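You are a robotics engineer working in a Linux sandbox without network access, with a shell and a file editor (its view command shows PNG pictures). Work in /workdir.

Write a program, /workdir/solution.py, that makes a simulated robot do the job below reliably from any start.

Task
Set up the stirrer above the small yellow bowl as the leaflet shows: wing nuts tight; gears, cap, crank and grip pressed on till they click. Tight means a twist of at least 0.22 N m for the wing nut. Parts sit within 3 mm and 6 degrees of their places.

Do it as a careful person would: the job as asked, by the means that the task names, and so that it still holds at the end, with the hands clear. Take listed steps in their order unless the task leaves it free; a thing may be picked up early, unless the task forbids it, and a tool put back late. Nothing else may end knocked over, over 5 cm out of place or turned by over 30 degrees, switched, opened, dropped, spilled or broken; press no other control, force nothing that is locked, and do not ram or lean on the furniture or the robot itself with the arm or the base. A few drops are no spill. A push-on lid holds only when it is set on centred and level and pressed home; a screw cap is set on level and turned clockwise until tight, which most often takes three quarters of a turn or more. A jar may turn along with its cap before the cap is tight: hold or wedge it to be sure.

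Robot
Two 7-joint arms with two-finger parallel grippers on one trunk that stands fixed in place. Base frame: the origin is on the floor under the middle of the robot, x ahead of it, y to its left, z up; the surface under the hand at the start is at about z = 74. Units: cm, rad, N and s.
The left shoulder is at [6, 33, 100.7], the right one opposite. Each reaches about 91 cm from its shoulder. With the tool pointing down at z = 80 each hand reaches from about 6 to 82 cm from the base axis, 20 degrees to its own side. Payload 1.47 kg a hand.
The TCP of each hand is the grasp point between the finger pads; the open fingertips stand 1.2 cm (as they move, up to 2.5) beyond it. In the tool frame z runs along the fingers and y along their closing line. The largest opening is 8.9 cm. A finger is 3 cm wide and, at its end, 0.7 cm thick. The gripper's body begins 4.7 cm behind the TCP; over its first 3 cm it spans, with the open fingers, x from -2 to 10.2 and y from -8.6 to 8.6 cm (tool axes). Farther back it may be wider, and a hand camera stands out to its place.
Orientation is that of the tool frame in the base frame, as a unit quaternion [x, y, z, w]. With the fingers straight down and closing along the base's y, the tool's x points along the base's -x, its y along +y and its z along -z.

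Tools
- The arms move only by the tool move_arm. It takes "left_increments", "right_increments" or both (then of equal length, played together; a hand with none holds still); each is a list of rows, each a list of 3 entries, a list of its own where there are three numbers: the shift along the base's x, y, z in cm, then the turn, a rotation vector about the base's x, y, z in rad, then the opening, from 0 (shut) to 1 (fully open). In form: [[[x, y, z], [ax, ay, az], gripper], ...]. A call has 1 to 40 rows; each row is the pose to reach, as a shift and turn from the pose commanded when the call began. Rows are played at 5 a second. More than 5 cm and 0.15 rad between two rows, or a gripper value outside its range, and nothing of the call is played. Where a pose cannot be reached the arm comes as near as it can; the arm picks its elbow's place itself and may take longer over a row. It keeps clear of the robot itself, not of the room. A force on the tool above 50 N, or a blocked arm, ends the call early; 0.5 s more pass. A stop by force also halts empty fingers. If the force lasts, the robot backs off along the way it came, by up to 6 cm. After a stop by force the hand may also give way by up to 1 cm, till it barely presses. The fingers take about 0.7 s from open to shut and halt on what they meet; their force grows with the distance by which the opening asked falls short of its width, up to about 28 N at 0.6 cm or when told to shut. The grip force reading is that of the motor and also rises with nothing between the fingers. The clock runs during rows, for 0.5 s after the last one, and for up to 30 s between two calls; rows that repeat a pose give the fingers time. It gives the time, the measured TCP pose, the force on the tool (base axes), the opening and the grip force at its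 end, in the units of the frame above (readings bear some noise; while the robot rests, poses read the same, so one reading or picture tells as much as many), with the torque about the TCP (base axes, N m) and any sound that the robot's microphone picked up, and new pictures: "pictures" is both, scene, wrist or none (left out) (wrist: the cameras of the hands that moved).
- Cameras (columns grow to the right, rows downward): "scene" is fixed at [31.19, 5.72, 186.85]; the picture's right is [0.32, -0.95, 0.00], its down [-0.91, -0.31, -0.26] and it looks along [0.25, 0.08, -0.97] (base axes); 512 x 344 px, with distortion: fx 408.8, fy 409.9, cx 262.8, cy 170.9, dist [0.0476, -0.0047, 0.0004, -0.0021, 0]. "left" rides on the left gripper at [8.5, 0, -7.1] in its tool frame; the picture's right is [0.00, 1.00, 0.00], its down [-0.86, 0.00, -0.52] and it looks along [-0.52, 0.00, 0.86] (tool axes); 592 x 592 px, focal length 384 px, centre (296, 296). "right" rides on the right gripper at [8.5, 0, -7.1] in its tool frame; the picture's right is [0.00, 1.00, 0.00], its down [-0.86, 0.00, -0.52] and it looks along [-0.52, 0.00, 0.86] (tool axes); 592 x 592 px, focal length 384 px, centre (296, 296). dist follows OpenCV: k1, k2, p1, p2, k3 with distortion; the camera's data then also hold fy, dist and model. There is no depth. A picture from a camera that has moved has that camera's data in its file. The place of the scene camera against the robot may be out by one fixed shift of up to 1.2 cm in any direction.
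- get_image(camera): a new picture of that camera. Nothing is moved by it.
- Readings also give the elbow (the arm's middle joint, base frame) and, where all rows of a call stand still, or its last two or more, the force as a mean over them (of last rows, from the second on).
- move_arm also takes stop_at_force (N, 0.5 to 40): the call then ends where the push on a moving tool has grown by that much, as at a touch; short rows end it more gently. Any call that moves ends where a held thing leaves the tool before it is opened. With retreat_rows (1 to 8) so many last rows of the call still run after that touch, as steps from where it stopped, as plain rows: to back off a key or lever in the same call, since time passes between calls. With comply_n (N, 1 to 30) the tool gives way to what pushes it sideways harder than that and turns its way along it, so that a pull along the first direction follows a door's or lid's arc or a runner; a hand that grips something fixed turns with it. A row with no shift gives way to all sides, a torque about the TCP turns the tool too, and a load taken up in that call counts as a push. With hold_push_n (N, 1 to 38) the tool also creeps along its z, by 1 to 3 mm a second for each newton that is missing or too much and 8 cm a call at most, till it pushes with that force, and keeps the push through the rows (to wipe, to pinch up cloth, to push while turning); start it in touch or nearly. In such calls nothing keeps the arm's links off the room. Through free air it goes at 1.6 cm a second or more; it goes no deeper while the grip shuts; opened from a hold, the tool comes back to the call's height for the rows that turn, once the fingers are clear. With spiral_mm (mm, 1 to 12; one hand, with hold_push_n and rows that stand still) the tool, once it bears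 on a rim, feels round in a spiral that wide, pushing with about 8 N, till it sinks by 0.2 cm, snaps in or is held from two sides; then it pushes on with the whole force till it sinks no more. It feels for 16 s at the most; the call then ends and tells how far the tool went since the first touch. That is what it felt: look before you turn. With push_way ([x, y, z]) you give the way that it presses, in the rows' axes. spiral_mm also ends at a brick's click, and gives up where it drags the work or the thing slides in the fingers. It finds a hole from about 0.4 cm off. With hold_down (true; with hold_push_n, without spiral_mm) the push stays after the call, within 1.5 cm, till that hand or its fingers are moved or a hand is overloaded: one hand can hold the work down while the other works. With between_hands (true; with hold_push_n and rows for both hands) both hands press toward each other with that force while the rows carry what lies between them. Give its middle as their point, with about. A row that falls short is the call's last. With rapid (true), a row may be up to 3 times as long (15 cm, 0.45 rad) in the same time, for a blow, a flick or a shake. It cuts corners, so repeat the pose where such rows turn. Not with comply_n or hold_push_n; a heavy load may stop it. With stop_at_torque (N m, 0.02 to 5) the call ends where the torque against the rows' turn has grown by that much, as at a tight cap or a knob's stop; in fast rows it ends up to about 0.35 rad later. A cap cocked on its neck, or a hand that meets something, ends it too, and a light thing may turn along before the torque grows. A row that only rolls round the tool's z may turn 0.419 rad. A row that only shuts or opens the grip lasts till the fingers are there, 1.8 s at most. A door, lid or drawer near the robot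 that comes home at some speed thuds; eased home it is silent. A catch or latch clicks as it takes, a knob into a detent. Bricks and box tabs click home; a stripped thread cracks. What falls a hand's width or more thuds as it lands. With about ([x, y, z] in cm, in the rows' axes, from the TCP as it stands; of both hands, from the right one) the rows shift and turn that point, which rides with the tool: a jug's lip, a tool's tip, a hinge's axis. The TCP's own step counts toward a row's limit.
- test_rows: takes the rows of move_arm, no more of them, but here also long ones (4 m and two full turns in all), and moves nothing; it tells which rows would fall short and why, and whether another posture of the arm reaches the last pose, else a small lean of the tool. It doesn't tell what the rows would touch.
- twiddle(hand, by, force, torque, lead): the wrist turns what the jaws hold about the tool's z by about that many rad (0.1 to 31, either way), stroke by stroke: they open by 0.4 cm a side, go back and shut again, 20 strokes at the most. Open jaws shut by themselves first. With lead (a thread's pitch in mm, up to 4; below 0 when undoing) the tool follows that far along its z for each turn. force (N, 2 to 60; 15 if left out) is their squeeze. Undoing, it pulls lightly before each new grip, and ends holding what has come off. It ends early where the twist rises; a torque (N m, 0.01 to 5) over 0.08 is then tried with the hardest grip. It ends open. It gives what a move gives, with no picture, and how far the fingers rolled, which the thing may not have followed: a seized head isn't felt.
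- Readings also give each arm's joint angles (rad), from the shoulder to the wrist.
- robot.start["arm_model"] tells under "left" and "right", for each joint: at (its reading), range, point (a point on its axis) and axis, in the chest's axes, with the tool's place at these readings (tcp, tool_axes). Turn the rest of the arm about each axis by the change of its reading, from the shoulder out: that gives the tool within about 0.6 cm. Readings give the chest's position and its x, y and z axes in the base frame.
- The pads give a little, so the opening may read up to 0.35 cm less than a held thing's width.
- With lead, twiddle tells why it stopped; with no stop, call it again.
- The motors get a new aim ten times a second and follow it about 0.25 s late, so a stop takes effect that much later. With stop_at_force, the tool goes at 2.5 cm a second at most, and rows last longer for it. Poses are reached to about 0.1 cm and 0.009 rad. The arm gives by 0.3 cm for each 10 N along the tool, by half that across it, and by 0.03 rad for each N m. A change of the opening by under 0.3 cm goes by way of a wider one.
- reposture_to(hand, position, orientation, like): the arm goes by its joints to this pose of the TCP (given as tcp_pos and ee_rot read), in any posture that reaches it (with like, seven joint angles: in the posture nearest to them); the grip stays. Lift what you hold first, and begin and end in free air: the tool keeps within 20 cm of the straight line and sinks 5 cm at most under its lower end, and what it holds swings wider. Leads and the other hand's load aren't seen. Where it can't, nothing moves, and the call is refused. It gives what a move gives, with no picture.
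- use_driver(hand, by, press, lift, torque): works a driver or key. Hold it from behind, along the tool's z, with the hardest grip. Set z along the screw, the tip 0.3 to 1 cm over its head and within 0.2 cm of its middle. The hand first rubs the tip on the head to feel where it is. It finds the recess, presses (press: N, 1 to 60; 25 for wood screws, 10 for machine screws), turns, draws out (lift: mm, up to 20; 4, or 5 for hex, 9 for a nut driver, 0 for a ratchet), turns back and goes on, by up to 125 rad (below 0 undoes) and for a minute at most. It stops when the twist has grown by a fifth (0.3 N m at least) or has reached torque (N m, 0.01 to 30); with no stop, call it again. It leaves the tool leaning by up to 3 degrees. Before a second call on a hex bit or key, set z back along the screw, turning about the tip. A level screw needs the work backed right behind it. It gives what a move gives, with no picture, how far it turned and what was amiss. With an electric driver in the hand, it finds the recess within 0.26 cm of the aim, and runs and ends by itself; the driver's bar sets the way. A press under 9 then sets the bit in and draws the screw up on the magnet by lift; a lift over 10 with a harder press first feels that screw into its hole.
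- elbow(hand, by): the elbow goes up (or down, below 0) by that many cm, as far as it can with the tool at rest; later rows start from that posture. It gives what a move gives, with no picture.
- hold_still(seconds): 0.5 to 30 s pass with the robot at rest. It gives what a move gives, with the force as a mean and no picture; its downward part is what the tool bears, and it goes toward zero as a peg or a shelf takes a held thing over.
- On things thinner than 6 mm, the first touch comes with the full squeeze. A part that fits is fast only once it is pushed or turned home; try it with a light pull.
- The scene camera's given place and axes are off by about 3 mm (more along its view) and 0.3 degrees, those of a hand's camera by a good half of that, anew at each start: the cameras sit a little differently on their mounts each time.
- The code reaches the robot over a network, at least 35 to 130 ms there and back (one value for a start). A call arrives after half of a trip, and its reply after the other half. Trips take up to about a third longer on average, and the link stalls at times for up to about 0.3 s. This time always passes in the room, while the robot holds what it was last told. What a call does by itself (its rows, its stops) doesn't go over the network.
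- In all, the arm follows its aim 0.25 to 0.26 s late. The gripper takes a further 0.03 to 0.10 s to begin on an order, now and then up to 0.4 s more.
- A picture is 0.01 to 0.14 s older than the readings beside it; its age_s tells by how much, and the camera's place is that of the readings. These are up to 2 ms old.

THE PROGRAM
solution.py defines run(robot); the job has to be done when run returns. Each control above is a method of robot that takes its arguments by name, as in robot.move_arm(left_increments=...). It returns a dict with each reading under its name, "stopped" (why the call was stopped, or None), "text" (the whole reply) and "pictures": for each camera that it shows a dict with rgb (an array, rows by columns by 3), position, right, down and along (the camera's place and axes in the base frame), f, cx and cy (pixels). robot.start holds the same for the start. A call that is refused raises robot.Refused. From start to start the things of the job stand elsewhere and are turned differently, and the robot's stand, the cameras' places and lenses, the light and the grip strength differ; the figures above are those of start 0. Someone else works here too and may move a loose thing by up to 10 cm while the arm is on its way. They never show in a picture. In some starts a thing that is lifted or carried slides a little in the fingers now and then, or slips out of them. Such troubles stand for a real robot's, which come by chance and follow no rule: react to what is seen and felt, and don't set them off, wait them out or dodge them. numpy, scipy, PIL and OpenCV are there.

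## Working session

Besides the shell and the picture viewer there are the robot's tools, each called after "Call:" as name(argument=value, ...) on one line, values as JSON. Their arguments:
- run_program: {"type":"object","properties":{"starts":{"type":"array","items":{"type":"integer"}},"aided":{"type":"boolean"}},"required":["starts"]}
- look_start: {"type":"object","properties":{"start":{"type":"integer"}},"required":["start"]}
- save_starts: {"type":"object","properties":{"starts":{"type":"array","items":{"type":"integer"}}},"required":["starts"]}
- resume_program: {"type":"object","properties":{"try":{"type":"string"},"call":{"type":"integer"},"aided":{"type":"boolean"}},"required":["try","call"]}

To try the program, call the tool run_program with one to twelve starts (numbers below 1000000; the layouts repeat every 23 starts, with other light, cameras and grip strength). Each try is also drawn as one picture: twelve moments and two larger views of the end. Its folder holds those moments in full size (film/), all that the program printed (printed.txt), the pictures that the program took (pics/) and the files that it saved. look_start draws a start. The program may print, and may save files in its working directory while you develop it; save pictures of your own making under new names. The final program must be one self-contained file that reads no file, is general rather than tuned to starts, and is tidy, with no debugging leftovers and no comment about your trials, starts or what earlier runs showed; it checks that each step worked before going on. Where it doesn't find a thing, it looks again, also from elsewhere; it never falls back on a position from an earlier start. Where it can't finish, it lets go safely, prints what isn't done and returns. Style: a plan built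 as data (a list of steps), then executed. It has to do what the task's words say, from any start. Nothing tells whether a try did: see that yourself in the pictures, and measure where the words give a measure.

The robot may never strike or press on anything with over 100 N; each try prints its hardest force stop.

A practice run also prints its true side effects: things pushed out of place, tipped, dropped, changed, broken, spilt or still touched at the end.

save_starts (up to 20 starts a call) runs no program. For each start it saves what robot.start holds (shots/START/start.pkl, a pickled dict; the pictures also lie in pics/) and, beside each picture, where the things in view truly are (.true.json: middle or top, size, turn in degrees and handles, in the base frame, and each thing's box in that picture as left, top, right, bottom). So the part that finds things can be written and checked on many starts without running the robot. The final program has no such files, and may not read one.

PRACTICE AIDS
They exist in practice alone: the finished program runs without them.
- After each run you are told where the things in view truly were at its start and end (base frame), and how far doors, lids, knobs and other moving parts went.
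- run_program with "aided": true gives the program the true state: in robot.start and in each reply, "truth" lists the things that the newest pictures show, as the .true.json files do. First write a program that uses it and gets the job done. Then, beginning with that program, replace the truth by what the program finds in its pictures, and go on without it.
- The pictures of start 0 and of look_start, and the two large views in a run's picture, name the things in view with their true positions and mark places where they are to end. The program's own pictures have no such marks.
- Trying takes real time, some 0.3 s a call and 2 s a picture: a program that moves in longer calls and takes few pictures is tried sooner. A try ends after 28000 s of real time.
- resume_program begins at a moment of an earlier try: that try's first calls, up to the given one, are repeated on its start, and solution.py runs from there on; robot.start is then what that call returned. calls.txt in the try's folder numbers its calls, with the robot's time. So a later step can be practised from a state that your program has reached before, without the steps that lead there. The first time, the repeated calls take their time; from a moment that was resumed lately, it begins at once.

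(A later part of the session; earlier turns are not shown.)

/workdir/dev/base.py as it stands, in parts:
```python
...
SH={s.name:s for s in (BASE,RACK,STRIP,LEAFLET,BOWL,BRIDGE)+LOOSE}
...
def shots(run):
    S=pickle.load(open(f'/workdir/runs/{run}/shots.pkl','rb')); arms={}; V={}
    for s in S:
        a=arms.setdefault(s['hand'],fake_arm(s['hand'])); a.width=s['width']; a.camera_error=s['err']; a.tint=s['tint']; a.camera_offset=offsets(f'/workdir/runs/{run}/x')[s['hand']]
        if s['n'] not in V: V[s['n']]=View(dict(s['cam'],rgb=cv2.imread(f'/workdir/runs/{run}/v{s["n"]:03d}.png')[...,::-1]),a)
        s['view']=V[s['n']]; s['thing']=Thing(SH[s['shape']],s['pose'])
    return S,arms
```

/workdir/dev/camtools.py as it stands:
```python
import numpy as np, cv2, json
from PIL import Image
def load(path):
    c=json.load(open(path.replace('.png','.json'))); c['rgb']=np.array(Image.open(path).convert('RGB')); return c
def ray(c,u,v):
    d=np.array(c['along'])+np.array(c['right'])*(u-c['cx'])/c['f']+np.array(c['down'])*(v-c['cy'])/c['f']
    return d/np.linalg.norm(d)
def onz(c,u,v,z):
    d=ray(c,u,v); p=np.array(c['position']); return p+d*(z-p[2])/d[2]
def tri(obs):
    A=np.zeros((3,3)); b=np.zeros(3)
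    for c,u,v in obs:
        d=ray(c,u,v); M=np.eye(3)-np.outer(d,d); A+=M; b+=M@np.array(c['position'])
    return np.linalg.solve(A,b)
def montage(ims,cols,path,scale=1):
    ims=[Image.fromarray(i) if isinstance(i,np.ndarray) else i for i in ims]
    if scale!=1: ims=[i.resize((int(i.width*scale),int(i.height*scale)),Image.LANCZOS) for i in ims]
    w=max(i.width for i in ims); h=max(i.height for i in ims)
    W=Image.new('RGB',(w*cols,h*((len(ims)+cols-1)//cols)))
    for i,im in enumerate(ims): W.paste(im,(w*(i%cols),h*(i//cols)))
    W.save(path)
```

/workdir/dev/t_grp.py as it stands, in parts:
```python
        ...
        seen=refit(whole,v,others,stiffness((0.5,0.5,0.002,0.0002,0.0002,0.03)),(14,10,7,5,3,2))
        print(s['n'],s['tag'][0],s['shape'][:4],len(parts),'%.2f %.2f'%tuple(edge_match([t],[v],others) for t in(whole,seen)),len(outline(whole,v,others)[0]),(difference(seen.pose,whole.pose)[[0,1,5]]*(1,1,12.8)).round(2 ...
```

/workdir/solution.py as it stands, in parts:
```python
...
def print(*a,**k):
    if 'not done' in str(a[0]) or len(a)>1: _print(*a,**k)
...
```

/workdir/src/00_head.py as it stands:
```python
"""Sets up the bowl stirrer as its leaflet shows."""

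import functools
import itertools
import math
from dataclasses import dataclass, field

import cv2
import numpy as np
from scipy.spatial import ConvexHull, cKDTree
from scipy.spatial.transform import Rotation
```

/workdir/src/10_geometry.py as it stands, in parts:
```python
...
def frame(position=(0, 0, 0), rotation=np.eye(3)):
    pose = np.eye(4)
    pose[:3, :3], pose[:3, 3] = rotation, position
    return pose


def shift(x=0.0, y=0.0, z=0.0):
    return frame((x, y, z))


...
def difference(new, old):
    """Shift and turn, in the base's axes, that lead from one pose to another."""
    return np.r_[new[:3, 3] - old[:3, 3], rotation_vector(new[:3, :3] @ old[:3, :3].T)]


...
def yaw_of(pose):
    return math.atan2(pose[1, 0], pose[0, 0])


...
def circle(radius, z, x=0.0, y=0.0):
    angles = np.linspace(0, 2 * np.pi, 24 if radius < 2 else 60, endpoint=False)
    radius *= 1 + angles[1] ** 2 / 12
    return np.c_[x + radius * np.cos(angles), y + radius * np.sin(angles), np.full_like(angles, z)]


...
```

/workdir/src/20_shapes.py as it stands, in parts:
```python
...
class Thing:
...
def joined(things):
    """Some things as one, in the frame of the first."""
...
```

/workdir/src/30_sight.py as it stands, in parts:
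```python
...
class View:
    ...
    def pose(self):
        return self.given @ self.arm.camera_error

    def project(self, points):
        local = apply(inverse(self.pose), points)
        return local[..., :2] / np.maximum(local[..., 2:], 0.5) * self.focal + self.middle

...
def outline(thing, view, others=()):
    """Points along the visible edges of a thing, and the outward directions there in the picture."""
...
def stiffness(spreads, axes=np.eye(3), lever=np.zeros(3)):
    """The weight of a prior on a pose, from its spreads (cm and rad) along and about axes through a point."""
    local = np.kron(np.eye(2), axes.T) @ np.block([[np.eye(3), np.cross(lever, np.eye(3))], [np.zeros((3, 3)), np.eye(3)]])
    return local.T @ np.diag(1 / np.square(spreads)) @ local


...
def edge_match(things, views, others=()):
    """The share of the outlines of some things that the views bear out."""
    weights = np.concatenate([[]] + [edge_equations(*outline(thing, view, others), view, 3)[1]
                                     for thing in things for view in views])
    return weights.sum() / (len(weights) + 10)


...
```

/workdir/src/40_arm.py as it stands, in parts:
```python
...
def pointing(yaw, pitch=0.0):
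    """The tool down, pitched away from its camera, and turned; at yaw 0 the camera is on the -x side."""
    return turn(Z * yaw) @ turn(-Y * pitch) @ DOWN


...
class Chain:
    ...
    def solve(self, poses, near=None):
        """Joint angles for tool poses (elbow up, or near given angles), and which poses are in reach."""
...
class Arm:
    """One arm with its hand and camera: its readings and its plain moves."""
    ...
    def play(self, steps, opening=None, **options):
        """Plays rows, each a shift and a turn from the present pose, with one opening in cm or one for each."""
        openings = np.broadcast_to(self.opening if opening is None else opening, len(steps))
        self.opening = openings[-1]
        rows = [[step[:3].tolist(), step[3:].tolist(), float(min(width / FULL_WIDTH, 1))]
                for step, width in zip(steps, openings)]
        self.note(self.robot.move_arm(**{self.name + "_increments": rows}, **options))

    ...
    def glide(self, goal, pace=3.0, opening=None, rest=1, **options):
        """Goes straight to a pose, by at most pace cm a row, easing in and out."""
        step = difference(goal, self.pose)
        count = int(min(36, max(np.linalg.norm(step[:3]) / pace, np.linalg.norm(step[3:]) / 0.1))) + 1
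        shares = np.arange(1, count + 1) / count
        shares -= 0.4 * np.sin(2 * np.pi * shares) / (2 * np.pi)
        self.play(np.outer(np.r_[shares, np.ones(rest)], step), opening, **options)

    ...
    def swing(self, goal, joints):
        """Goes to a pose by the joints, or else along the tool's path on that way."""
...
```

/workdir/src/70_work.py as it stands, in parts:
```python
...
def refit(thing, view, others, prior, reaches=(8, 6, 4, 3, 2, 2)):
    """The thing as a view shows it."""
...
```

```bash
cd /workdir; for r in runs/01[0-9]_*; do echo -n "$r: "; ls $r | grep '^cp' | tail -1 | tr '\n' ' '; grep '== cp' $r/log.txt 2>/dev/null| tail -1; done; cat dev/lg.sh dev/show.py dev/load.py dev/base.py dev/m8.py; ls runs | wc -l; df -h /workdir | tail -1
```

```text
runs/010_start2: runs/010_start3: runs/010_start4: runs/010_start7: runs/011_start10: cp09.pkl   538 == cp09 call 303 right wing nut
runs/011_start7: cp00.pkl    31 == cp00 call 22 bowl
runs/012_start10: cp11.pkl   727 == cp11 call 384 red beater
runs/013_start11: cp06.pkl   522 == cp06 call 275 right spacer
runs/013_start3: cp00.pkl    29 == cp00 call 22 bowl
runs/013_start4: cp07.pkl   408 == cp07 call 217 bridge
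runs/013_start7: cp07.pkl   273 == cp07 call 163 bridge
runs/014_start15: cp02.pkl   176 == cp02 call 104 right pillar
runs/014_start16: cp09.pkl   607 == cp09 call 320 right wing nut
runs/014_start18: cp09.pkl   524 == cp09 call 281 right wing nut
runs/014_start19: cp09.pkl   610 == cp09 call 341 right wing nut
runs/014_start20: cp00.pkl    85 == cp00 call 40 bowl
runs/014_start22: cp09.pkl   599 == cp09 call 337 right wing nut
runs/014_start4: cp00.pkl    34 == cp00 call 22 bowl
runs/014_start7: cp07.pkl   519 == cp07 call 309 bridge
runs/014_start8: cp09.pkl   529 == cp09 call 278 right wing nut
#!/bin/bash
# lg.sh run from to [grep -v pattern]
awk -v a=$2 -v b=$3 '$1>=a && $1<=b' /workdir/runs/$1/log.txt | grep -vE "${4:-^$}" | grep -vE '~ row [0-9]+ : force \| $' | sed -E 's/ +/ /g; s/ T\[[^]]*\]//; s/-0\.0([] ])/0\1/g; s/([[ ])0\.0([] ])/\10\2/g; s/0\.([0-9])/.\1/g; s/the readings are.*//; s/stopped \(.*//; s/direct=//' | cut -c1-130
"""show.py run scale crop n n n ... : pictures with the fitted outlines"""
exec(open('/workdir/dev/base.py').read())
S,_=shots(sys.argv[1]); sc=float(sys.argv[2]); crop=int(sys.argv[3]); ims=[]
for n in map(int,sys.argv[4:]):
    ss=[s for s in S if s['n']==n]; v=ss[0]['view']; v.arm.camera_error=ss[0]['err']
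    im=cv2.resize(v.rgb.astype(np.uint8),None,fx=sc,fy=sc,interpolation=cv2.INTER_CUBIC)
    for s,c in zip(ss,[(0,255,0),(255,0,255),(0,255,255),(255,0,0)]*3):
        for u,w in (v.project(outline(s['thing'],v,[x['thing'] for x in ss if x['shape']!=s['shape']])[0])+.5)*sc-.5: im[int(round(w)),int(round(u))]=c
    if crop:
        c=(v.project(ss[0]['thing'].heart)*sc).astype(int).clip(crop//2,int(592*sc)-crop//2); im=im[c[1]-crop//2:c[1]+crop//2,c[0]-crop//2:c[0]+crop//2].copy()
    cv2.putText(im,f'{n} {ss[0]["tag"]} {ss[0]["shape"]}',(4,14),0,.5,(255,255,0)); ims.append(im)
montage(ims,max(1,min(len(ims),1600//ims[0].shape[1])),'/workdir/pics/a.png',1)
exec(open('/workdir/dev/base.py').read())
import io
os.chdir('/tmp'); RESUME=None
exec(open('/workdir/dev/x_trace.py').read()); Room.trace=lambda *a,**k:None
import __main__
def cp(run,k): return restore(f'/workdir/runs/{run}/cp{k:02d}.pkl',None)
print=_print
import sys,pickle,glob,types
sys.path.insert(0,'/workdir/dev')
for f in sorted(glob.glob('/workdir/src/*.py')): exec(compile(open(f).read(),f,'exec'))
from camtools import montage
np.set_printoptions(precision=3,suppress=True,linewidth=160)
def fake_arm(name='left'): return types.SimpleNamespace(name=name,width=8.88,camera_error=np.eye(4),tint=(0.2,-0.33),camera_offset=np.zeros(3))
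def draw(view,things,scale=3,crop=None,others=()):
    im=cv2.resize(view.rgb.astype(np.uint8),None,fx=scale,fy=scale,interpolation=cv2.INTER_CUBIC)
    allp=[]
    for t in things:
        p,n=outline(t,view,others); uv=(view.project(p)+.5)*scale-.5; allp.append(uv)
        for u,v in uv: cv2.circle(im,(int(round(u)),int(round(v))),0 if scale<3 else 1,(0,255,0),-1)
    if crop:
        a=np.vstack(allp); c=((a.min(0)+a.max(0))/2).astype(int) if len(a) else np.array([296*scale]*2)
        im=cv2.copyMakeBorder(im,crop,crop,crop,crop,0)[c[1]+crop//2:c[1]+crop+crop//2,c[0]+crop//2:c[0]+crop+crop//2]
    return im[::-1,::-1]
def numfit(make,p0,sig,views,arm,cal=True,reaches=(6,6,4,4,3,3,2,2,2,1.5,1.5)):
    """make(p)->things; numeric fit of params and camera."""
    p=np.array(p0,float); sig=np.array(sig,float); n=len(p)
    for reach in reaches:
        T=make(p); Ts=[make(p+1e-2*np.eye(n)[i]) for i in range(n)]
        H=np.diag(np.r_[1/sig**2,[1/.17**2]*3,[1/.003**2]*3]) ; g=np.zeros(n+6)
        ce=difference(arm.camera_error,np.eye(4)); g[:n]=-(p-p0)/sig**2; g[n:]=-np.diag(H)[n:]*ce
        if not cal: H[n:,n:]+=np.eye(6)*1e14
        tot=[]
        for v in views:
            for k,t in enumerate(T):
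                O=T+getattr(v,'others',[]); P,N=outline(t,v,O)
                if len(P)<6: continue
                off,w,_,Jc=edge_equations(P,N,v,reach)
                V=apply(t.pose,np.vstack([s.src for s in t.shape.solids]+t.shape.rims)); uv=v.project(V)
                own=np.concatenate([[i]*len(s) for i,s in enumerate([s.src for s in t.shape.solids]+t.shape.rims)])
                d,idx=cKDTree(V).query(P,k=2); wt=d[:,::-1]/(d.sum(1,keepdims=True)+1e-9)
                J=np.zeros((len(P),n))
                for i in range(n):
                    t2=Ts[i][k]; dv=(v.project(apply(t2.pose,np.vstack([s.src for s in t2.shape.solids]+t2.shape.rims)))-uv)/1e-2
                    J[:,i]=((dv[idx]*wt[...,None]).sum(1)*N).sum(1)
                J=np.c_[J,Jc]; H+=J.T@(J*w[:,None]); g+=J.T@(w*off); tot.append(np.c_[off,w])
        d=np.linalg.solve(H,g); p+=d[:n]; arm.camera_error=moved(arm.camera_error,d[n:])
    tot=np.vstack(tot); print('rms',np.sqrt((tot[:,0]**2*tot[:,1]).sum()/tot[:,1].sum()),'w',tot[:,1].mean(),'cam',difference(arm.camera_error,np.eye(4))*[1,1,1,57.3,57.3,57.3])
    return p,np.sqrt(np.diag(np.linalg.inv(H)))[:n]
_oi=Solid.__init__
def _ni(self,*g):
    _oi(self,*g); self.src=np.vstack(g)
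Solid.__init__=_ni
import os,json,re
@functools.lru_cache(None)
def offsets(path):
    d=os.path.dirname(path)
    if os.path.exists(d+'/offsets.pkl'): return pickle.load(open(d+'/offsets.pkl','rb'))
    st=pickle.load(open('/workdir/shots/%s/start.pkl'%d.split('start')[1],'rb'))
    return {n:Arm(types.SimpleNamespace(start=st),n).camera_offset for n in('left','right')}
def load_views(path):
    arms={}
    out=[]
    for p in pickle.load(open(path,'rb')):
        a=arms.setdefault(p['hand'],fake_arm(p['hand'])); a.camera_offset=p['offset'] if 'offset' in p else offsets(path)[p['hand']]; a.width=p.get('width',8.88)
        v=View(p,a); v.tag=p['tag']; out.append(v)
    return out,arms
def ortho(view,z,x0,x1,y0,y1,s=8,grid=None):
    Xg,Yg=np.meshgrid(np.arange(x1,x0,-1/s),np.arange(y1,y0,-1/s),indexing='ij')
    im=view.sample(view.rgb,view.project(np.stack([Xg,Yg,np.full_like(Xg,z)],-1))).clip(0,255).astype(np.uint8)
    if grid:
        for x in range(int(np.ceil(x0/grid))*grid,int(x1)+1,grid):
            r=int((x1-x)*s); cv2.line(im,(0,r),(8,r),(0,255,0)); cv2.putText(im,str(x),(10,r+4),0,.4,(0,255,0))
        for y in range(int(np.ceil(y0/grid))*grid,int(y1)+1,grid):
            c=int((y1-y)*s); cv2.line(im,(c,0),(c,8),(0,255,0)); cv2.putText(im,str(y),(c-8,20),0,.4,(0,255,0))
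    return im
def survey(i): return load_views(sorted(glob.glob(f'/workdir/runs/0??_start{i}/views.pkl'))[0])
SH={s.name:s for s in (BASE,RACK,STRIP,LEAFLET,BOWL,BRIDGE)+LOOSE}
SH.update({'tips '+n:s.tips for n,s in SH.items() if s.tips}); Arm.trace=Room.trace=lambda *a,**k:None
def shots(run):
    S=pickle.load(open(f'/workdir/runs/{run}/shots.pkl','rb')); arms={}; V={}
    for s in S:
        a=arms.setdefault(s['hand'],fake_arm(s['hand'])); a.width=s['width']; a.camera_error=s['err']; a.tint=s['tint']; a.camera_offset=offsets(f'/workdir/runs/{run}/x')[s['hand']]
        if s['n'] not in V: V[s['n']]=View(dict(s['cam'],rgb=cv2.imread(f'/workdir/runs/{run}/v{s["n"]:03d}.png')[...,::-1]),a)
        s['view']=V[s['n']]; s['thing']=Thing(SH[s['shape']],s['pose'])
    return S,arms
exec(open('/workdir/dev/base.py').read())
for run,ns in (('013_start11',(2,3,6,7,8,11,12,16,17)),('013_start7',(2,3)),('013_start4',(2,3))):
    S,_=shots(run)
    for s in S:
        if s['n'] in ns and s['shape']=='bowl':
            v=s['view']; v.arm.camera_error=s['err']; tool=s['tool']; pads=apply(tool,Z*0.0); best=None
            for a in np.arange(-0.9,0.91,0.1):
                t=Thing(BOWL,frame(pads)@turn(tool[:3,0]*a)@frame(-pads)@s['before'])
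                fit([t],[v],(),(20,14,10,6,4,3,2),[stiffness((1,1,1,.3,.3,.3),lever=pads-t.pose[:3,3])]); m=edge_match([t],[v])
                if not best or m>best[0]: best=m,t
            g=inverse(best[1].pose)@tool; r=unit(g[:3,3]*(1,1,0))
            print(run,s['n'],s['tag'],'m %.2f w %.2f'%(best[0],s['width']),'tcp r %.2f z %.2f'%(g[:3,3]@r,g[2,3]),'tilt %.2f'%math.atan2(-g[:3,2]@r,-g[2,2]),'side %.2f'%g[2,0])
41
/dev/vda        252G  3.9G   78G   5% /
```

```bash
cd /workdir; export OMP_NUM_THREADS=1 OPENBLAS_NUM_THREADS=1; dev/lg.sh 014_start18 330 560 'stroke|regrip' | head -70
```

```text
 330 sunk bridge d[.03 .01 2.30][.1 -.2 -.1] w 5.21 F[-.2 -.5 -.8] j7 -1.41
 331 sunk bridge d[-.03 -.03 .78][.2 -.3 -.1] w 5.21 F[.6 .7 -2.1] j7 -1.40
 333 sunk bridge d[.02 -.03 .43][.5 -.2 -.1] w 5.21 F[.1 -.3 0] j7 -1.40
 336 wiggle .13 bridge w 5.21 F[.6 -1.2 2.6] j7 -1.40
 338 sunk bridge d[.01 -.02 .43][.5 -.2 0] w 5.21 F[-.7 -.8 1.1] j7 -1.40
 340 wiggle .2 bridge w 5.21 F[0 -1.7 2.1] j7 -1.40
 342 sunk bridge d[.03 -.01 .43][.5 -.2 0] w 5.21 F[-.7 .2 1.5] j7 -1.40
 345 wiggle .3 bridge w 5.21 F[1.2 -.6 2.2] j7 -1.40
 347 sunk bridge d[.03 -.03 .43][.3 -.2 0] w 5.21 F[-.1 -1.3 .5] j7 -1.40
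 349 held bridge d[.04 .02 -.53][-.4 0 -.1] edge .68 #34
 349 stirrer .46 .48 76 [ .015 -.005 -.007]
 349 carrier tips d[.00 .00 .00][0 .0 0] edge .00 #34
 352 above bridge d[.03 .07 .02][.2 .1 -.2] w 5.21 F[.2 .4 -1.5] j7 -1.40
 354 sunk bridge d[.01 .14 2.17][-.3 -.2 -.1] w 5.21 F[-.5 .3 -.9] j7 -1.40
 355 sunk bridge d[.01 .13 1.16][-.1 -.4 -.2] w 5.21 F[-1.0 1.8 2.3] j7 -1.40
 358 wiggle .13 bridge w 5.21 F[.2 -1.8 -1.6] j7 -1.40
 360 sunk bridge d[-.05 .11 .74][-.2 -.1 -.1] w 5.21 F[.6 -.7 -1.9] j7 -1.40
 362 sunk bridge d[-.03 .08 .08][-.2 -.1 -.1] w 5.21 F[-.1 -.2 -1.0] j7 -1.40
 365 stirrer .66 .67 141 [-.003 .001 -.002]
 365 mounted bridge d[-.07 .11 -.02][-.2 -.1 0] edge .76 #35
 365 carrier tips d[.01 .01 .00][0 0 0] edge .40 #35
 365 == cp08 call 221 left wing nut
 365 route .1 wing nut left True hold 0 cost .08 steep .00 open 3.8 at [56.9 -13.1 74.0]
 367 hover wing nut d[-.00 .01 .00][0 .0 .4] edge .57 col .68 #36
 373 closed wing nut w 1.82 F[.1 .1 .3] j7 -1.94
 373 anchor wing nut d[.03 .04 .00][0 0 -.1] edge .58 col .60 #37
 379 held wing nut d[.02 -.02 .02][-.9 -.5 -.4] edge .63 col .65 #38
 379 stirrer .55 .64 259 [-.02 -.021 -.003]
 379 carrier tips d[-.02 .07 .00][0 0 0] edge .43 #38
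 382 above wing nut d[-.01 .01 -.09][.1 .2 -.2] w 1.82 F[.2 .7 .2] j7 -1.22
 384 sunk wing nut d[-.11 .19 1.08][.1 .2 -.2] w 1.82 F[2.4 2.1 .2] j7 -1.22
 385 sunk wing nut d[-.10 .22 .90][.2 .1 -.2] w 1.82 F[.9 .4 -.2] j7 -1.22
 388 wiggle .13 wing nut w 1.82 F[.5 1.9 2.1] j7 -1.22
 389 sunk wing nut d[-.10 .23 .89][.4 .2 -.1] w 1.82 F[-2.6 1.7 .5] j7 -1.22
 520 ~ row 4 : the torque grew by the amount asked | 
 524 stirrer .06 .12 452 [-.026 .302 -.013]
 524 mounted wing nut d[-.01 .11 -.02][-.1 .1 3.7] edge .36 col .58 #39
 524 carrier tips d[.01 .07 -.00][0 0 0] edge .17 #39
 524 == cp09 call 281 right wing nut
 524 route wing nut left False hold 0 cost .53 steep .40 open 3.8 at [74.1 -4.1 74.0]
 529 hover wing nut d[.06 -.10 .00][0 .0 -.4] edge .58 col .53 #40
 535 closed wing nut w 1.78 F[.3 .2 .2] j7 2.05
 535 anchor wing nut d[.03 -.03 .00][0 0 .4] edge .51 col .39 #41
 548 search 20 
 548 !! the fingers missed the wing nut
 548 route wing nut left False hold 0 cost .53 steep .40 open 3.8 at [74.1 -4.1 74.0]
 556 hover wing nut d[-.03 .02 .00][0 0 -.1] edge .58 col .75 #42
```

```bash
cd /workdir; export OMP_NUM_THREADS=1 OPENBLAS_NUM_THREADS=1; cat > dev/all.py <<'E'
"""all.py run scale n n ... : pictures with the outlines of all things as believed"""
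exec(open('/workdir/dev/base.py').read())
S,_=shots(sys.argv[1]); sc=float(sys.argv[2]); ims=[]
for n in map(int,sys.argv[3:]):
    s=[s for s in S if s['n']==n][-1]; v=s['view']; v.arm.camera_error=s['err']
    im=cv2.resize(v.rgb.astype(np.uint8),None,fx=sc,fy=sc,interpolation=cv2.INTER_CUBIC)
    T=[Thing(SH[a],p) for a,p in s['things']]
    for t in T:
        for u,w in (v.project(outline(t,v,T)[0])+.5)*sc-.5: im[int(round(w)),int(round(u))]=(0,255,0)
    cv2.putText(im,f'{n} {s["tag"]} {s["shape"]}',(4,14),0,.5,(255,255,0)); ims.append(im)
montage(ims,max(1,min(len(ims),1800//ims[0].shape[1])),'/workdir/pics/a.png',1)
E
python dev/all.py 014_start18 1.5 38 39; grep -c stroke runs/014_start18/log.txt; grep -E 'stroke|regrip' runs/014_start18/log.txt | sed -n '1,6p;20,24p' | cut -c1-140
```

```text
14
  394    stroke wing nut d[-0.08 0.20 0.86][-0.0 0.4 -44.4] w 1.82 F[-6.2 2.6 3.1] T[0.09 0.16 0.05] j7 -1.95
  400    regrip wing nut d[0.00 0.00 0.88][-0.0 0.1 -44.4] w 1.81 F[-2.2 0.2 -0.3] T[-0.03 0.05 -0.04] j7 1.01
  405    stroke wing nut d[-0.02 0.06 0.88][0.4 0.0 143.1] w 1.66 F[-6.0 2.3 3.8] T[0.11 0.13 0.01] j7 -1.81
  409    regrip wing nut d[0.00 0.00 0.82][0.1 -0.2 143.1] w 1.66 F[-2.0 0.7 0.6] T[-0.02 -0.01 -0.02] j7 1.17
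  415    stroke wing nut d[0.17 0.39 0.83][0.4 0.2 -36.5] w 1.66 F[-2.4 4.4 1.1] T[0.11 -0.10 0.02] j7 -1.78
  419    regrip wing nut d[0.00 0.00 0.75][-0.0 0.1 -36.5] w 1.71 F[0.2 0.4 0.1] T[0.03 0.04 0.02] j7 1.21
  488    regrip wing nut d[0.00 0.00 0.32][0.1 -0.2 145.5] w 1.72 F[1.0 -0.7 0.4] T[-0.06 0.04 0.03] j7 1.31
  494    stroke wing nut d[0.13 0.55 0.30][0.2 -0.6 -34.1] w 1.72 F[4.8 5.4 3.5] T[0.07 -0.05 0.09] j7 -1.71
  498    regrip wing nut d[0.00 0.00 0.25][-0.0 0.1 -34.1] w 1.71 F[1.5 -0.3 0.2] T[-0.02 0.01 0.00] j7 1.32
  504    stroke wing nut d[0.02 0.57 0.26][-0.3 -0.8 146.2] w 1.71 F[2.7 5.0 1.2] T[0.11 -0.15 0.10] j7 -1.70
  508    regrip wing nut d[0.00 0.00 0.19][0.1 -0.2 146.2] w 1.68 F[-0.2 0.1 1.3] T[-0.01 0.06 -0.01] j7 1.32
```

View /workdir/pics/a.png

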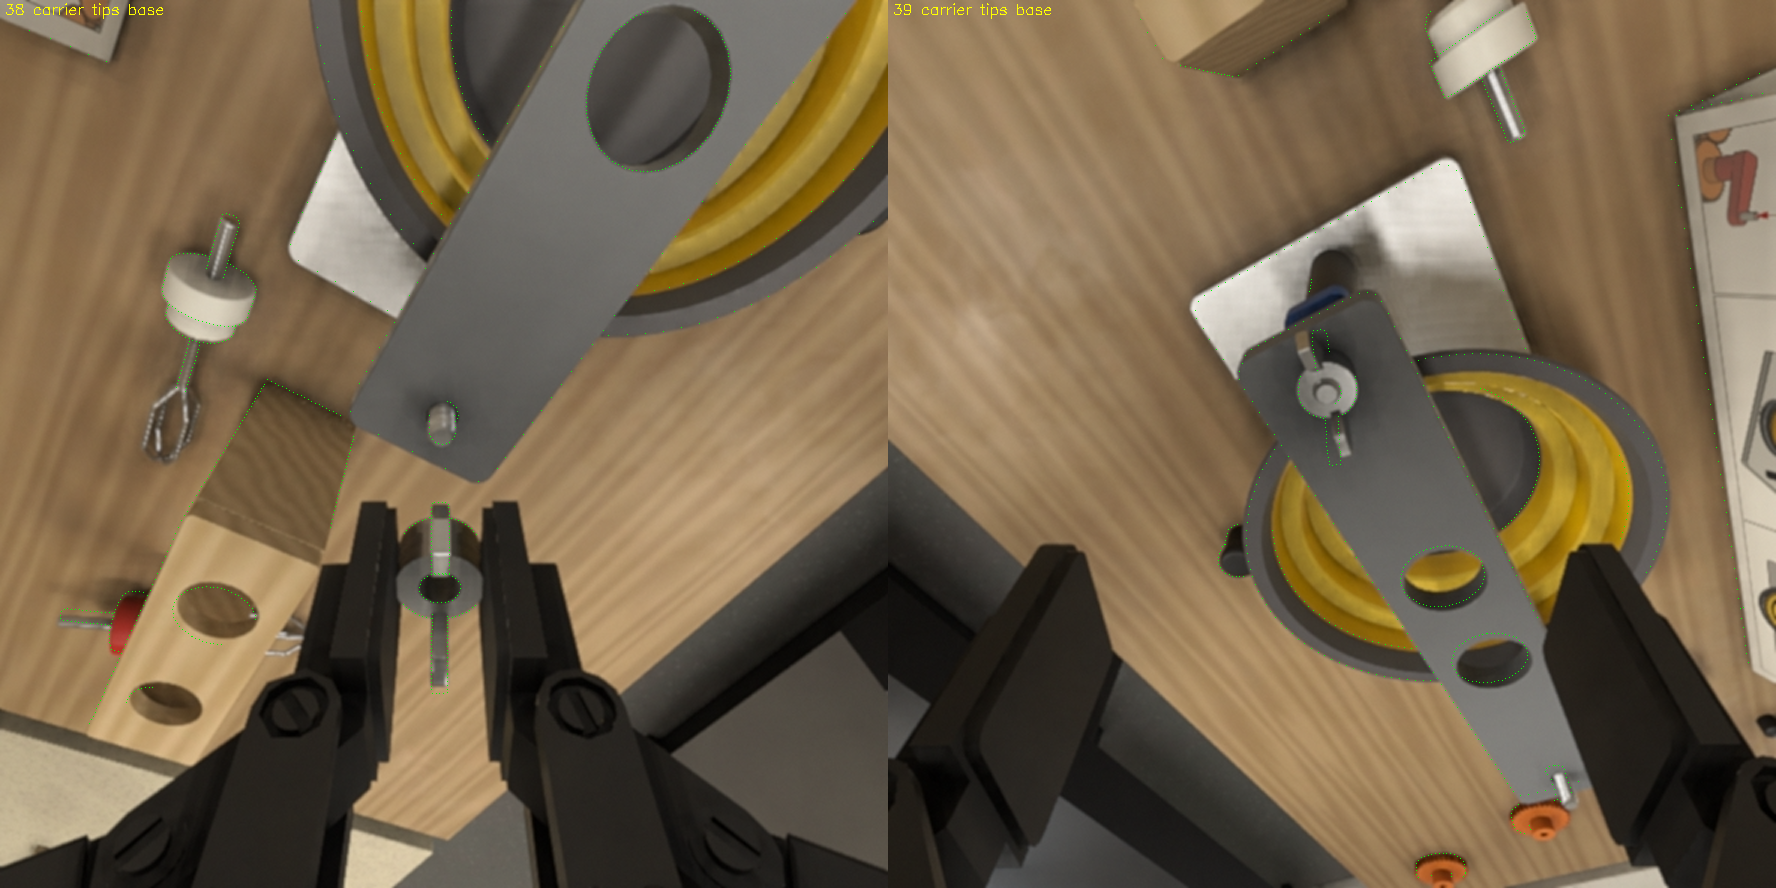

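```bash
cd /workdir; cat src/00_head.py src/10_geometry.py src/20_shapes.py src/30_sight.py src/40_arm.py > solution.py; cat >> solution.py <<'E'
def run(robot):
    np.set_printoptions(precision=3,suppress=True,linewidth=160)
    a=Arm(robot,'left')
    goal=frame((55,28,118))@pointing(np.pi); j=a.chain.solve(goal)[0][0]
    a.swing(goal,j); a.glide(goal)
    print(a.joints, a.chain.roll_sense)
    def go(tag,angles,**o):
        p=a.pose; a.play([np.r_[0,0,0,0,0,t] for t in angles],**o); print(tag,(a.pose-p)[:3,3],a.pose[:3,3],a.joints,a.stopped)
    go('plain',np.linspace(0,1.5,12)[1:])
    for k in range(2):
        go('plain',np.linspace(0,-3.1,24)[1:])
        go('rapid',[*np.linspace(0,3.1,9),3.1,3.1],rapid=True)
    go('torque',np.linspace(0,-3.1,24)[1:],stop_at_torque=0.33)
    go('roll',[*np.linspace(0,3.1,9),3.1,3.1])
    go('push',np.linspace(0,-3.1,24)[1:],hold_push_n=3,stop_at_torque=0.33)
    go('still',[0,0,0])
    go('roll',[*np.linspace(0,3.1,9),3.1,3.1])
    go('comply',np.linspace(0,-3.1,24)[1:],comply_n=1.5,stop_at_torque=0.33)
    go('still',[0,0,0])
E
```

```text
(no output)
```

Call:
run_program(starts=[18])

```text
start 18: the program ran to its end; ended at 47 s after 14 calls; force stops 0; side effects: none; picture: runs/015_start18/film.png
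truly, at the start (base frame, cm): stirrer base middle [64.1, 23.6, 81.7], turned 90.0 degrees; small folding bowl middle [45.5, 56.4, 78.1], turned -113.0 degrees; stirrer bridge middle [42.2, 25.6, 74.6], turned -97.0 degrees; red beater middle [67.3, 65.6, 75.7], turned 114.0 degrees; long pillar middle [57.5, -7.6, 78.1], turned 139.0 degrees; rim clamp middle [51.6, -1.2, 74.5], turned -121.0 degrees; short spacer middle [42.1, -6.7, 75.1], turned -26.0 degrees; white beater middle [73.6, 45.8, 75.7], turned -2.0 degrees; long pillar middle [47.6, -14.9, 78.1], turned -96.0 degrees; rim clamp middle [41.7, 4.4, 74.5], turned 65.0 degrees; short spacer middle [50.3, 10.8, 75.1], turned 43.0 degrees; wing nut middle [74.1, -4.1, 75.1], turned 103.0 degrees; wing nut middle [56.9, -13.2, 75.1], turned -154.0 degrees; beater gear middle [44.2, -26.6, 75.0], turned -72.0 degrees; beater gear middle [57.1, -20.9, 75.0], turned 1.0 degrees; spindle cap middle [79.2, -14.9, 74.7], turned -146.0 degrees
truly, at the end (base frame, cm): stirrer base middle [64.1, 23.6, 81.7], turned 90.0 degrees; small folding bowl middle [45.5, 56.4, 78.1], turned -113.0 degrees; stirrer bridge middle [42.2, 25.6, 74.6], turned -97.0 degrees; red beater middle [67.3, 65.6, 75.7], turned 114.0 degrees; long pillar middle [57.5, -7.6, 78.1], turned 139.0 degrees; rim clamp middle [51.6, -1.2, 74.5], turned -121.0 degrees; short spacer middle [42.1, -6.7, 75.1], turned -26.0 degrees; white beater middle [73.6, 45.8, 75.7], turned -2.0 degrees; long pillar middle [47.6, -14.9, 78.1], turned -96.0 degrees; rim clamp middle [41.7, 4.4, 74.5], turned 65.0 degrees; short spacer middle [50.3, 10.8, 75.1], turned 43.0 degrees; wing nut middle [74.1, -4.1, 75.1], turned 103.0 degrees; wing nut middle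 [56.9, -13.2, 75.1], turned -154.0 degrees; beater gear middle [44.2, -26.6, 75.0], turned -72.0 degrees; beater gear middle [57.1, -20.9, 75.0], turned 1.0 degrees; spindle cap middle [79.2, -14.9, 74.7], turned -146.0 degrees
[ 0.136  0.141 -0.038  1.251  0.005  1.749  0.093] -1.0
plain [ 0.    0.15 -0.01] [ 55.02  28.1  117.99] [ 0.202  0.143 -0.119  1.251  0.017  1.749  1.588] None
plain [-0.04 -0.11  0.02] [ 54.98  27.99 118.01] [ 0.045  0.14   0.065  1.253 -0.007  1.749 -1.497] None
rapid [ 0.07  0.04 -0.11] [ 55.05  28.03 117.9 ] [ 0.185  0.143 -0.098  1.251  0.014  1.749  1.588] None
plain [-0.09 -0.03  0.11] [ 54.96  28.   118.01] [ 0.03   0.14   0.082  1.253 -0.01   1.747 -1.494] None
rapid [ 0.09  0.08 -0.03] [ 55.05  28.08 117.98] [ 0.173  0.147 -0.084  1.244  0.012  1.754  1.592] None
torque [-0.03  0.05 -0.01] [ 55.02  28.13 117.97] [ 0.017  0.138  0.093  1.257 -0.012  1.745 -1.494] None
roll [ 0.05 -0.1   0.1 ] [ 55.07  28.03 118.07] [ 0.164  0.148 -0.073  1.239  0.01   1.758  1.588] None
push [-0.04  0.02 -3.02] [ 55.03  28.05 115.05] [ 0.028  0.103  0.08   1.388 -0.009  1.655 -1.499] None
still [-0.01 -0.02 -0.04] [ 55.02  28.03 115.01] [ 0.03   0.103  0.079  1.389 -0.009  1.653 -1.496] None
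roll [-0.01 -0.02  0.01] [ 55.01  28.01 115.02] [ 0.136  0.099 -0.038  1.393  0.005  1.649  1.593] None
comply [-0.03  0.03  0.02] [ 54.98  28.04 115.04] [ 0.023  0.098  0.086  1.396 -0.009  1.648 -1.496] None
still [0.   0.01 0.  ] [ 54.98  28.05 115.04] [ 0.023  0.098  0.084  1.396 -0.009  1.648 -1.494] None
```

```bash
cd /workdir; grep -E 'stroke|regrip' runs/014_start18/log.txt | sed -E 's/ +/ /g; s/wing nut //' | cut -c1-110 | grep stroke; echo;  grep -E 'stroke' runs/012_start10/log.txt | sed -E 's/ +/ /g; s/wing nut //' | cut -c1-110 | head -14; sed -n 240,246p runs/014_start18/calls.txt | cut -c1-400
```

```text
 394 stroke d[-0.08 0.20 0.86][-0.0 0.4 -44.4] w 1.82 F[-6.2 2.6 3.1] T[0.09 0.16 0.05] j7 -1.95
 405 stroke d[-0.02 0.06 0.88][0.4 0.0 143.1] w 1.66 F[-6.0 2.3 3.8] T[0.11 0.13 0.01] j7 -1.81
 415 stroke d[0.17 0.39 0.83][0.4 0.2 -36.5] w 1.66 F[-2.4 4.4 1.1] T[0.11 -0.10 0.02] j7 -1.78
 424 stroke d[0.17 0.44 0.77][-0.5 -0.5 143.7] w 1.71 F[6.1 4.9 2.0] T[0.08 -0.04 0.06] j7 -1.78
 434 stroke d[0.04 0.47 0.71][0.2 -0.0 -35.7] w 1.72 F[2.4 3.8 1.5] T[0.12 -0.10 0.07] j7 -1.77
 444 stroke d[-0.11 0.49 0.61][0.6 -0.4 144.4] w 1.74 F[-0.8 4.6 0.6] T[0.08 -0.16 0.04] j7 -1.76
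 454 stroke d[-0.03 0.50 0.57][0.2 0.4 -35.3] w 1.73 F[-1.9 5.3 2.8] T[0.12 0.08 0.02] j7 -1.74
 464 stroke d[0.09 0.52 0.49][0.7 -0.3 145.1] w 1.72 F[-0.8 4.7 1.4] T[0.07 -0.05 0.02] j7 -1.73
 474 stroke d[0.12 0.51 0.44][0.3 0.1 -34.8] w 1.74 F[1.0 5.2 2.0] T[0.09 -0.08 0.04] j7 -1.72
 484 stroke d[0.13 0.57 0.37][-0.5 -0.8 145.5] w 1.73 F[0.8 3.4 2.5] T[0.04 -0.07 0.06] j7 -1.72
 494 stroke d[0.13 0.55 0.30][0.2 -0.6 -34.1] w 1.72 F[4.8 5.4 3.5] T[0.07 -0.05 0.09] j7 -1.71
 504 stroke d[0.02 0.57 0.26][-0.3 -0.8 146.2] w 1.71 F[2.7 5.0 1.2] T[0.11 -0.15 0.10] j7 -1.70
 514 stroke d[0.07 0.54 0.18][0.2 -0.1 -33.2] w 1.76 F[-0.5 4.8 2.1] T[0.07 -0.16 0.12] j7 -1.70
 520 stroke d[-0.12 0.01 0.20][-0.2 0.7 -54.5] w 1.71 F[-0.2 1.1 0.2] T[0.09 -0.04 -0.10] j7 0.98

 565 stroke d[-0.09 0.05 0.65][0.4 -0.4 -108.8] w 1.80 F[-0.3 -0.1 3.4] T[0.01 0.01 0.03] j7 1.92
 575 stroke d[-0.11 -0.07 0.57][-0.3 0.3 75.5] w 1.80 F[-4.6 -3.0 1.4] T[-0.12 0.17 0.00] j7 1.87
 585 stroke d[0.02 -0.07 0.51][-0.8 -0.1 -103.6] w 1.80 F[-4.1 -2.6 1.9] T[-0.10 0.15 0.03] j7 1.85
 595 stroke d[0.05 -0.07 0.46][-0.0 0.5 77.6] w 1.79 F[-4.3 -3.8 2.7] T[-0.03 0.07 0.05] j7 1.84
 605 stroke d[0.08 -0.04 0.41][-0.2 -0.1 -102.3] w 1.78 F[0.4 -1.0 3.0] T[-0.06 0.02 0.04] j7 1.85
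 615 stroke d[0.08 -0.07 0.33][-0.3 -0.1 78.3] w 1.81 F[1.6 0.0 2.0] T[0.01 0.00 0.02] j7 1.85
 624 stroke d[0.02 -0.06 0.24][-0.1 -0.1 -101.5] w 1.80 F[0.3 -0.8 2.9] T[-0.01 0.00 0.02] j7 1.84
 634 stroke d[0.03 -0.10 0.21][-0.3 -0.2 78.5] w 1.77 F[-0.4 -5.3 3.9] T[-0.03 0.00 0.05] j7 1.84
 644 stroke d[0.05 -0.08 0.19][-0.0 -0.3 -102.0] w 1.80 F[0.2 -1.6 2.3] T[0.00 0.05 0.02] j7 1.84
 654 stroke d[-0.07 -0.08 0.08][-0.2 0.0 78.5] w 1.80 F[-0.6 -2.3 1.5] T[-0.10 0.07 0.01] j7 1.84
 664 stroke d[-0.06 -0.13 0.02][-0.1 -0.2 -101.5] w 1.80 F[-3.6 -3.4 3.1] T[0.03 -0.06 0.03] j7 1.84
 674 stroke d[0.02 -0.13 -0.06][-0.2 0.4 78.6] w 1.80 F[-1.3 -2.8 2.3] T[-0.01 0.02 0.02] j7 1.83
 684 stroke d[0.18 -0.06 -0.09][-0.2 -0.6 -46.5] w 1.68 F[1.7 1.7 1.1] T[0.03 0.03 -0.19] j7 0.92
240 399.5 s move_arm
241 404.7 s move_arm
242 406.3 s move_arm
243 409.4 s move_arm
244 414.6 s move_arm
245 416.2 s move_arm
246 419.4 s move_arm
```

```bash
cd /workdir; export OMP_NUM_THREADS=1 OPENBLAS_NUM_THREADS=1; cat > dev/m9.py <<'E'
exec(open('/workdir/dev/base.py').read())
run=sys.argv[1]; S,_=shots(run)
for n in map(int,sys.argv[2:]):
    s=[s for s in S if s['n']==n][-1]; v=s['view']; v.arm.camera_error=s['err']
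    T=[Thing(SH[a],p) for a,p in s['things']]; base=T[0]
    parts=[t for t in T if np.linalg.norm((t.pose-base.pose)[:2,3])<14 and (t is base or t.pose[2,3]>75.3) and t.pose[2,3]<91]
    others=[t for t in T if t not in parts]; W=joined(parts)
    print(n,s['tag'],[t.shape.name for t in parts],base.pose[:3,3],np.degrees(yaw_of(base.pose)))
    for name,sp in (('flat',(0.5,0.5,0.002,0.0002,0.0002,0.03)),('free',(0.5,0.5,0.5,0.02,0.02,0.03))):
        R=[]
        for dx,dy in itertools.product((-.3,0,.3),repeat=2):
            t=refit(Thing(W.shape,shift(dx,dy)@W.pose),v,others,stiffness(sp),(14,10,7,5,3,2,2)); R.append((edge_match([t],[v],others),difference(t.pose,W.pose)*(1,1,1,57,57,57)))
        R.sort(key=lambda r:-r[0]); print(' ',name,'%.2f'%R[0][0],R[0][1],[round(r[0],2) for r in R])
    for t in parts:
        r=refit(t,v,T,stiffness((0.5,0.5,0.002,0.0002,0.0002,0.03)),(14,10,7,5,3,2,2)); print('   ',t.shape.name,len(outline(t,v,T)[0]),'%.2f %.2f'%(edge_match([t],[v],T),edge_match([r],[v],[x for x in T if x is not t])),difference(r.pose,t.pose)*(1,1,1,57,57,57))
E
python dev/m9.py 014_start18 35 38 39
```

```text
35 carrier ['base', 'bridge', 'spacer', 'pillar', 'rim clamp', 'rim clamp', 'pillar', 'spacer', 'bowl'] [64.087 23.672 74.028] 90.14372902776823
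  flat 0.73 [-0.002  0.    -0.    -0.001  0.    -0.034] [np.float64(0.73), np.float64(0.73), np.float64(0.73), np.float64(0.73), np.float64(0.73), np.float64(0.73), np.float64(0.73), np.float64(0.73), np.float64(0.73)]
  free 0.74 [-0.005 -0.002 -0.014 -0.033  0.013 -0.032] [np.float64(0.74), np.float64(0.74), np.float64(0.74), np.float64(0.74), np.float64(0.74), np.float64(0.74), np.float64(0.74), np.float64(0.74), np.float64(0.74)]
    base 25 0.45 0.48 [ 0.016 -0.466  0.    -0.     0.    -0.067]
    bridge 282 0.73 0.73 [-0.001 -0.003 -0.    -0.001 -0.    -0.004]
    spacer 0 0.00 0.00 [ 0.  0.  0. -0. -0.  0.]
    pillar 0 0.00 0.00 [ 0.  0.  0. -0. -0. -0.]
    rim clamp 0 0.00 0.00 [ 0.  0.  0.  0. -0. -0.]
    rim clamp 0 0.00 0.00 [ 0.  0.  0.  0.  0. -0.]
    pillar 0 0.00 0.00 [ 0.  0.  0. -0. -0. -0.]
    spacer 0 0.00 0.00 [ 0.  0.  0. -0.  0. -0.]
    bowl 280 0.62 0.68 [-0.     0.043 -0.     0.001 -0.001 -0.   ]
38 carrier ['base', 'bridge', 'spacer', 'pillar', 'rim clamp', 'rim clamp', 'pillar', 'spacer', 'bowl'] [64.077 23.662 74.028] 90.00083410601867
  flat 0.36 [-0.07  -0.037  0.     0.     0.001 -0.528] [np.float64(0.36), np.float64(0.36), np.float64(0.34), np.float64(0.33), np.float64(0.32), np.float64(0.32), np.float64(0.31), np.float64(0.28), np.float64(0.22)]
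  free 0.64 [ 0.185  0.187  0.359  0.466 -0.523 -0.021] [np.float64(0.64), np.float64(0.62), np.float64(0.6), np.float64(0.6), np.float64(0.6), np.float64(0.59), np.float64(0.54), np.float64(0.45), np.float64(0.39)]
    base 34 0.44 0.60 [ 0.131  0.079  0.     0.    -0.001  0.675]
    bridge 183 0.73 0.73 [ 0.004 -0.004  0.     0.001  0.     0.052]
    spacer 0 0.00 0.00 [ 0.  0.  0. -0.  0.  0.]
    pillar 0 0.00 0.00 [ 0.  0.  0.  0. -0. -0.]
    rim clamp 0 0.00 0.00 [ 0.  0.  0. -0. -0. -0.]
    rim clamp 0 0.00 0.00 [0. 0. 0. 0. 0. 0.]
    pillar 0 0.00 0.00 [ 0.  0.  0.  0. -0. -0.]
    spacer 0 0.00 0.00 [ 0.  0.  0.  0. -0.  0.]
    bowl 85 0.21 0.63 [ 0.014  0.14   0.    -0.001  0.001  0.   ]
39 carrier ['base', 'bridge', 'spacer', 'pillar', 'rim clamp', 'rim clamp', 'pillar', 'spacer', 'wing nut', 'bowl'] [64.056 23.737 74.028] 90.00155405450872
  flat 0.23 [-0.166  0.486  0.    -0.    -0.    -0.101] [np.float64(0.23), np.float64(0.21), np.float64(0.19), np.float64(0.18), np.float64(0.16), np.float64(0.14), np.float64(0.12), np.float64(0.12), np.float64(0.12)]
  free 0.35 [ 0.139  0.836  0.675  0.493 -0.186 -0.037] [np.float64(0.35), np.float64(0.33), np.float64(0.32), np.float64(0.31), np.float64(0.3), np.float64(0.28), np.float64(0.26), np.float64(0.23), np.float64(0.21)]
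    base 68 0.12 0.66 [ 0.173  0.134  0.     0.    -0.     0.244]
    bridge 242 0.22 0.46 [ 0.024 -0.284  0.    -0.     0.    -0.005]
    spacer 0 0.00 0.00 [ 0.  0.  0. -0.  0.  0.]
    pillar 0 0.00 0.00 [ 0.  0.  0.  0. -0.  0.]
    rim clamp 0 0.00 0.00 [ 0.  0.  0. -0. -0.  0.]
    rim clamp 0 0.00 0.00 [ 0.  0.  0. -0.  0. -0.]
    pillar 5 0.00 0.00 [ 0.  0.  0. -0.  0.  0.]
    spacer 0 0.00 0.00 [ 0.  0.  0. -0.  0.  0.]
    wing nut 86 0.35 0.35 [ 0.015  0.013  0.    -0.     0.     2.868]
    bowl 189 0.29 0.35 [ 0.104 -0.057  0.    -0.001  0.002  0.   ]
```

```bash
cd /workdir; export OMP_NUM_THREADS=1 OPENBLAS_NUM_THREADS=1; ls runs/014_start18 | grep -v '^v[0-9]' | tr '\n' ' '; cat > /tmp/a.py <<'E'
exec(open('/workdir/dev/base.py').read())
S,_=shots('014_start18')
s=[s for s in S if s['n']==39][-1]; v=s['view']; v.arm.camera_error=s['err']
print(difference(v.tool,s['tool'])*(1,1,1,57,57,57), s['cam'].get('age_s'))
for n in (30,33,35,36,38,40,41):
    q=[s for s in S if s['n']==n][-1]; print(n,q['hand'],difference(q['view'].tool,q['tool'])*(1,1,1,57,57,57), q['cam'].get('age_s'))
T=[Thing(SH[a],p) for a,p in s['things']]
for t in T:
    if len(outline(t,v,T)[0])>25:
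        R=[]
        for dz in (0,.3,.6):
            r=refit(Thing(t.shape,shift(z=dz)@t.pose),v,[x for x in T if x is not t],stiffness((0.5,0.5,0.5,0.02,0.02,0.03)),(14,10,7,5,3,2,2)); R.append((edge_match([r],[v],[x for x in T if x is not t]),r))
        m,r=max(R,key=lambda x:x[0])
        print('   ',t.shape.name,len(outline(t,v,T)[0]),'%.2f %.2f'%(edge_match([t],[v],T),m),difference(r.pose,t.pose)*(1,1,1,57,57,57))
im=cv2.resize(v.rgb.astype(np.uint8),None,fx=3,fy=3,interpolation=cv2.INTER_CUBIC)
for t in T:
    for u,w in (v.project(outline(t,v,T)[0])+.5)*3-.5: cv2.circle(im,(int(round(u)),int(round(w))),1,(0,255,0),-1)
cv2.imwrite('/workdir/pics/a.png',im[250:1700,550:1700,::-1])
E
python /tmp/a.py
```

```text
calls.txt cp00.pkl cp01.pkl cp02.pkl cp03.pkl cp04.pkl cp05.pkl cp06.pkl cp07.pkl cp08.pkl cp09.pkl film film.png log.txt offsets.pkl pics printed.txt search1.pkl search2.pkl search3.pkl search4.pkl search5.pkl search6.pkl search7.pkl search8.pkl shots.pkl solution.py views.pkl [ 0.028  0.008  0.027 -0.038  0.076  0.037] 0.015
30 left [ 0.033 -0.016  0.053 -0.022  0.118  0.051] 0.023
33 left [0.011 0.027 0.029 0.062 0.051 0.125] 0.033
35 left [-0.026  0.044  0.017  0.043 -0.003  0.068] 0.041
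36 left [-0.049 -0.014  0.013 -0.053  0.037  0.028] 0.03
38 left [ 0.006 -0.032  0.049  0.082  0.139  0.136] 0.032
40 left [ 0.031  0.021  0.034 -0.008  0.093  0.017] 0.043
41 left [ 0.02  -0.017  0.024  0.048  0.058  0.025] 0.047
    base 68 0.12 0.65 [ 0.189  0.197  0.236  0.732 -0.959  0.511]
    leaflet 57 0.10 0.74 [-0.002  0.034  0.584  0.845  0.063  0.335]
    bridge 242 0.22 0.63 [ 0.164  0.141  0.437 -0.533 -1.477  0.297]
    rack 30 0.27 0.45 [ 0.067 -0.087  0.266  0.158  0.156  0.187]
    gear 27 0.59 0.61 [ 0.052 -0.001 -0.004  0.121  0.031 -0.   ]
    white beater 129 0.25 0.53 [ 0.063 -0.09  -0.107  0.35   0.066  0.938]
    wing nut 86 0.35 0.37 [0.082 0.127 0.235 0.304 0.47  3.8  ]
    bowl 189 0.29 0.59 [ 0.117  0.236  0.273 -0.544 -0.191 -0.   ]
```

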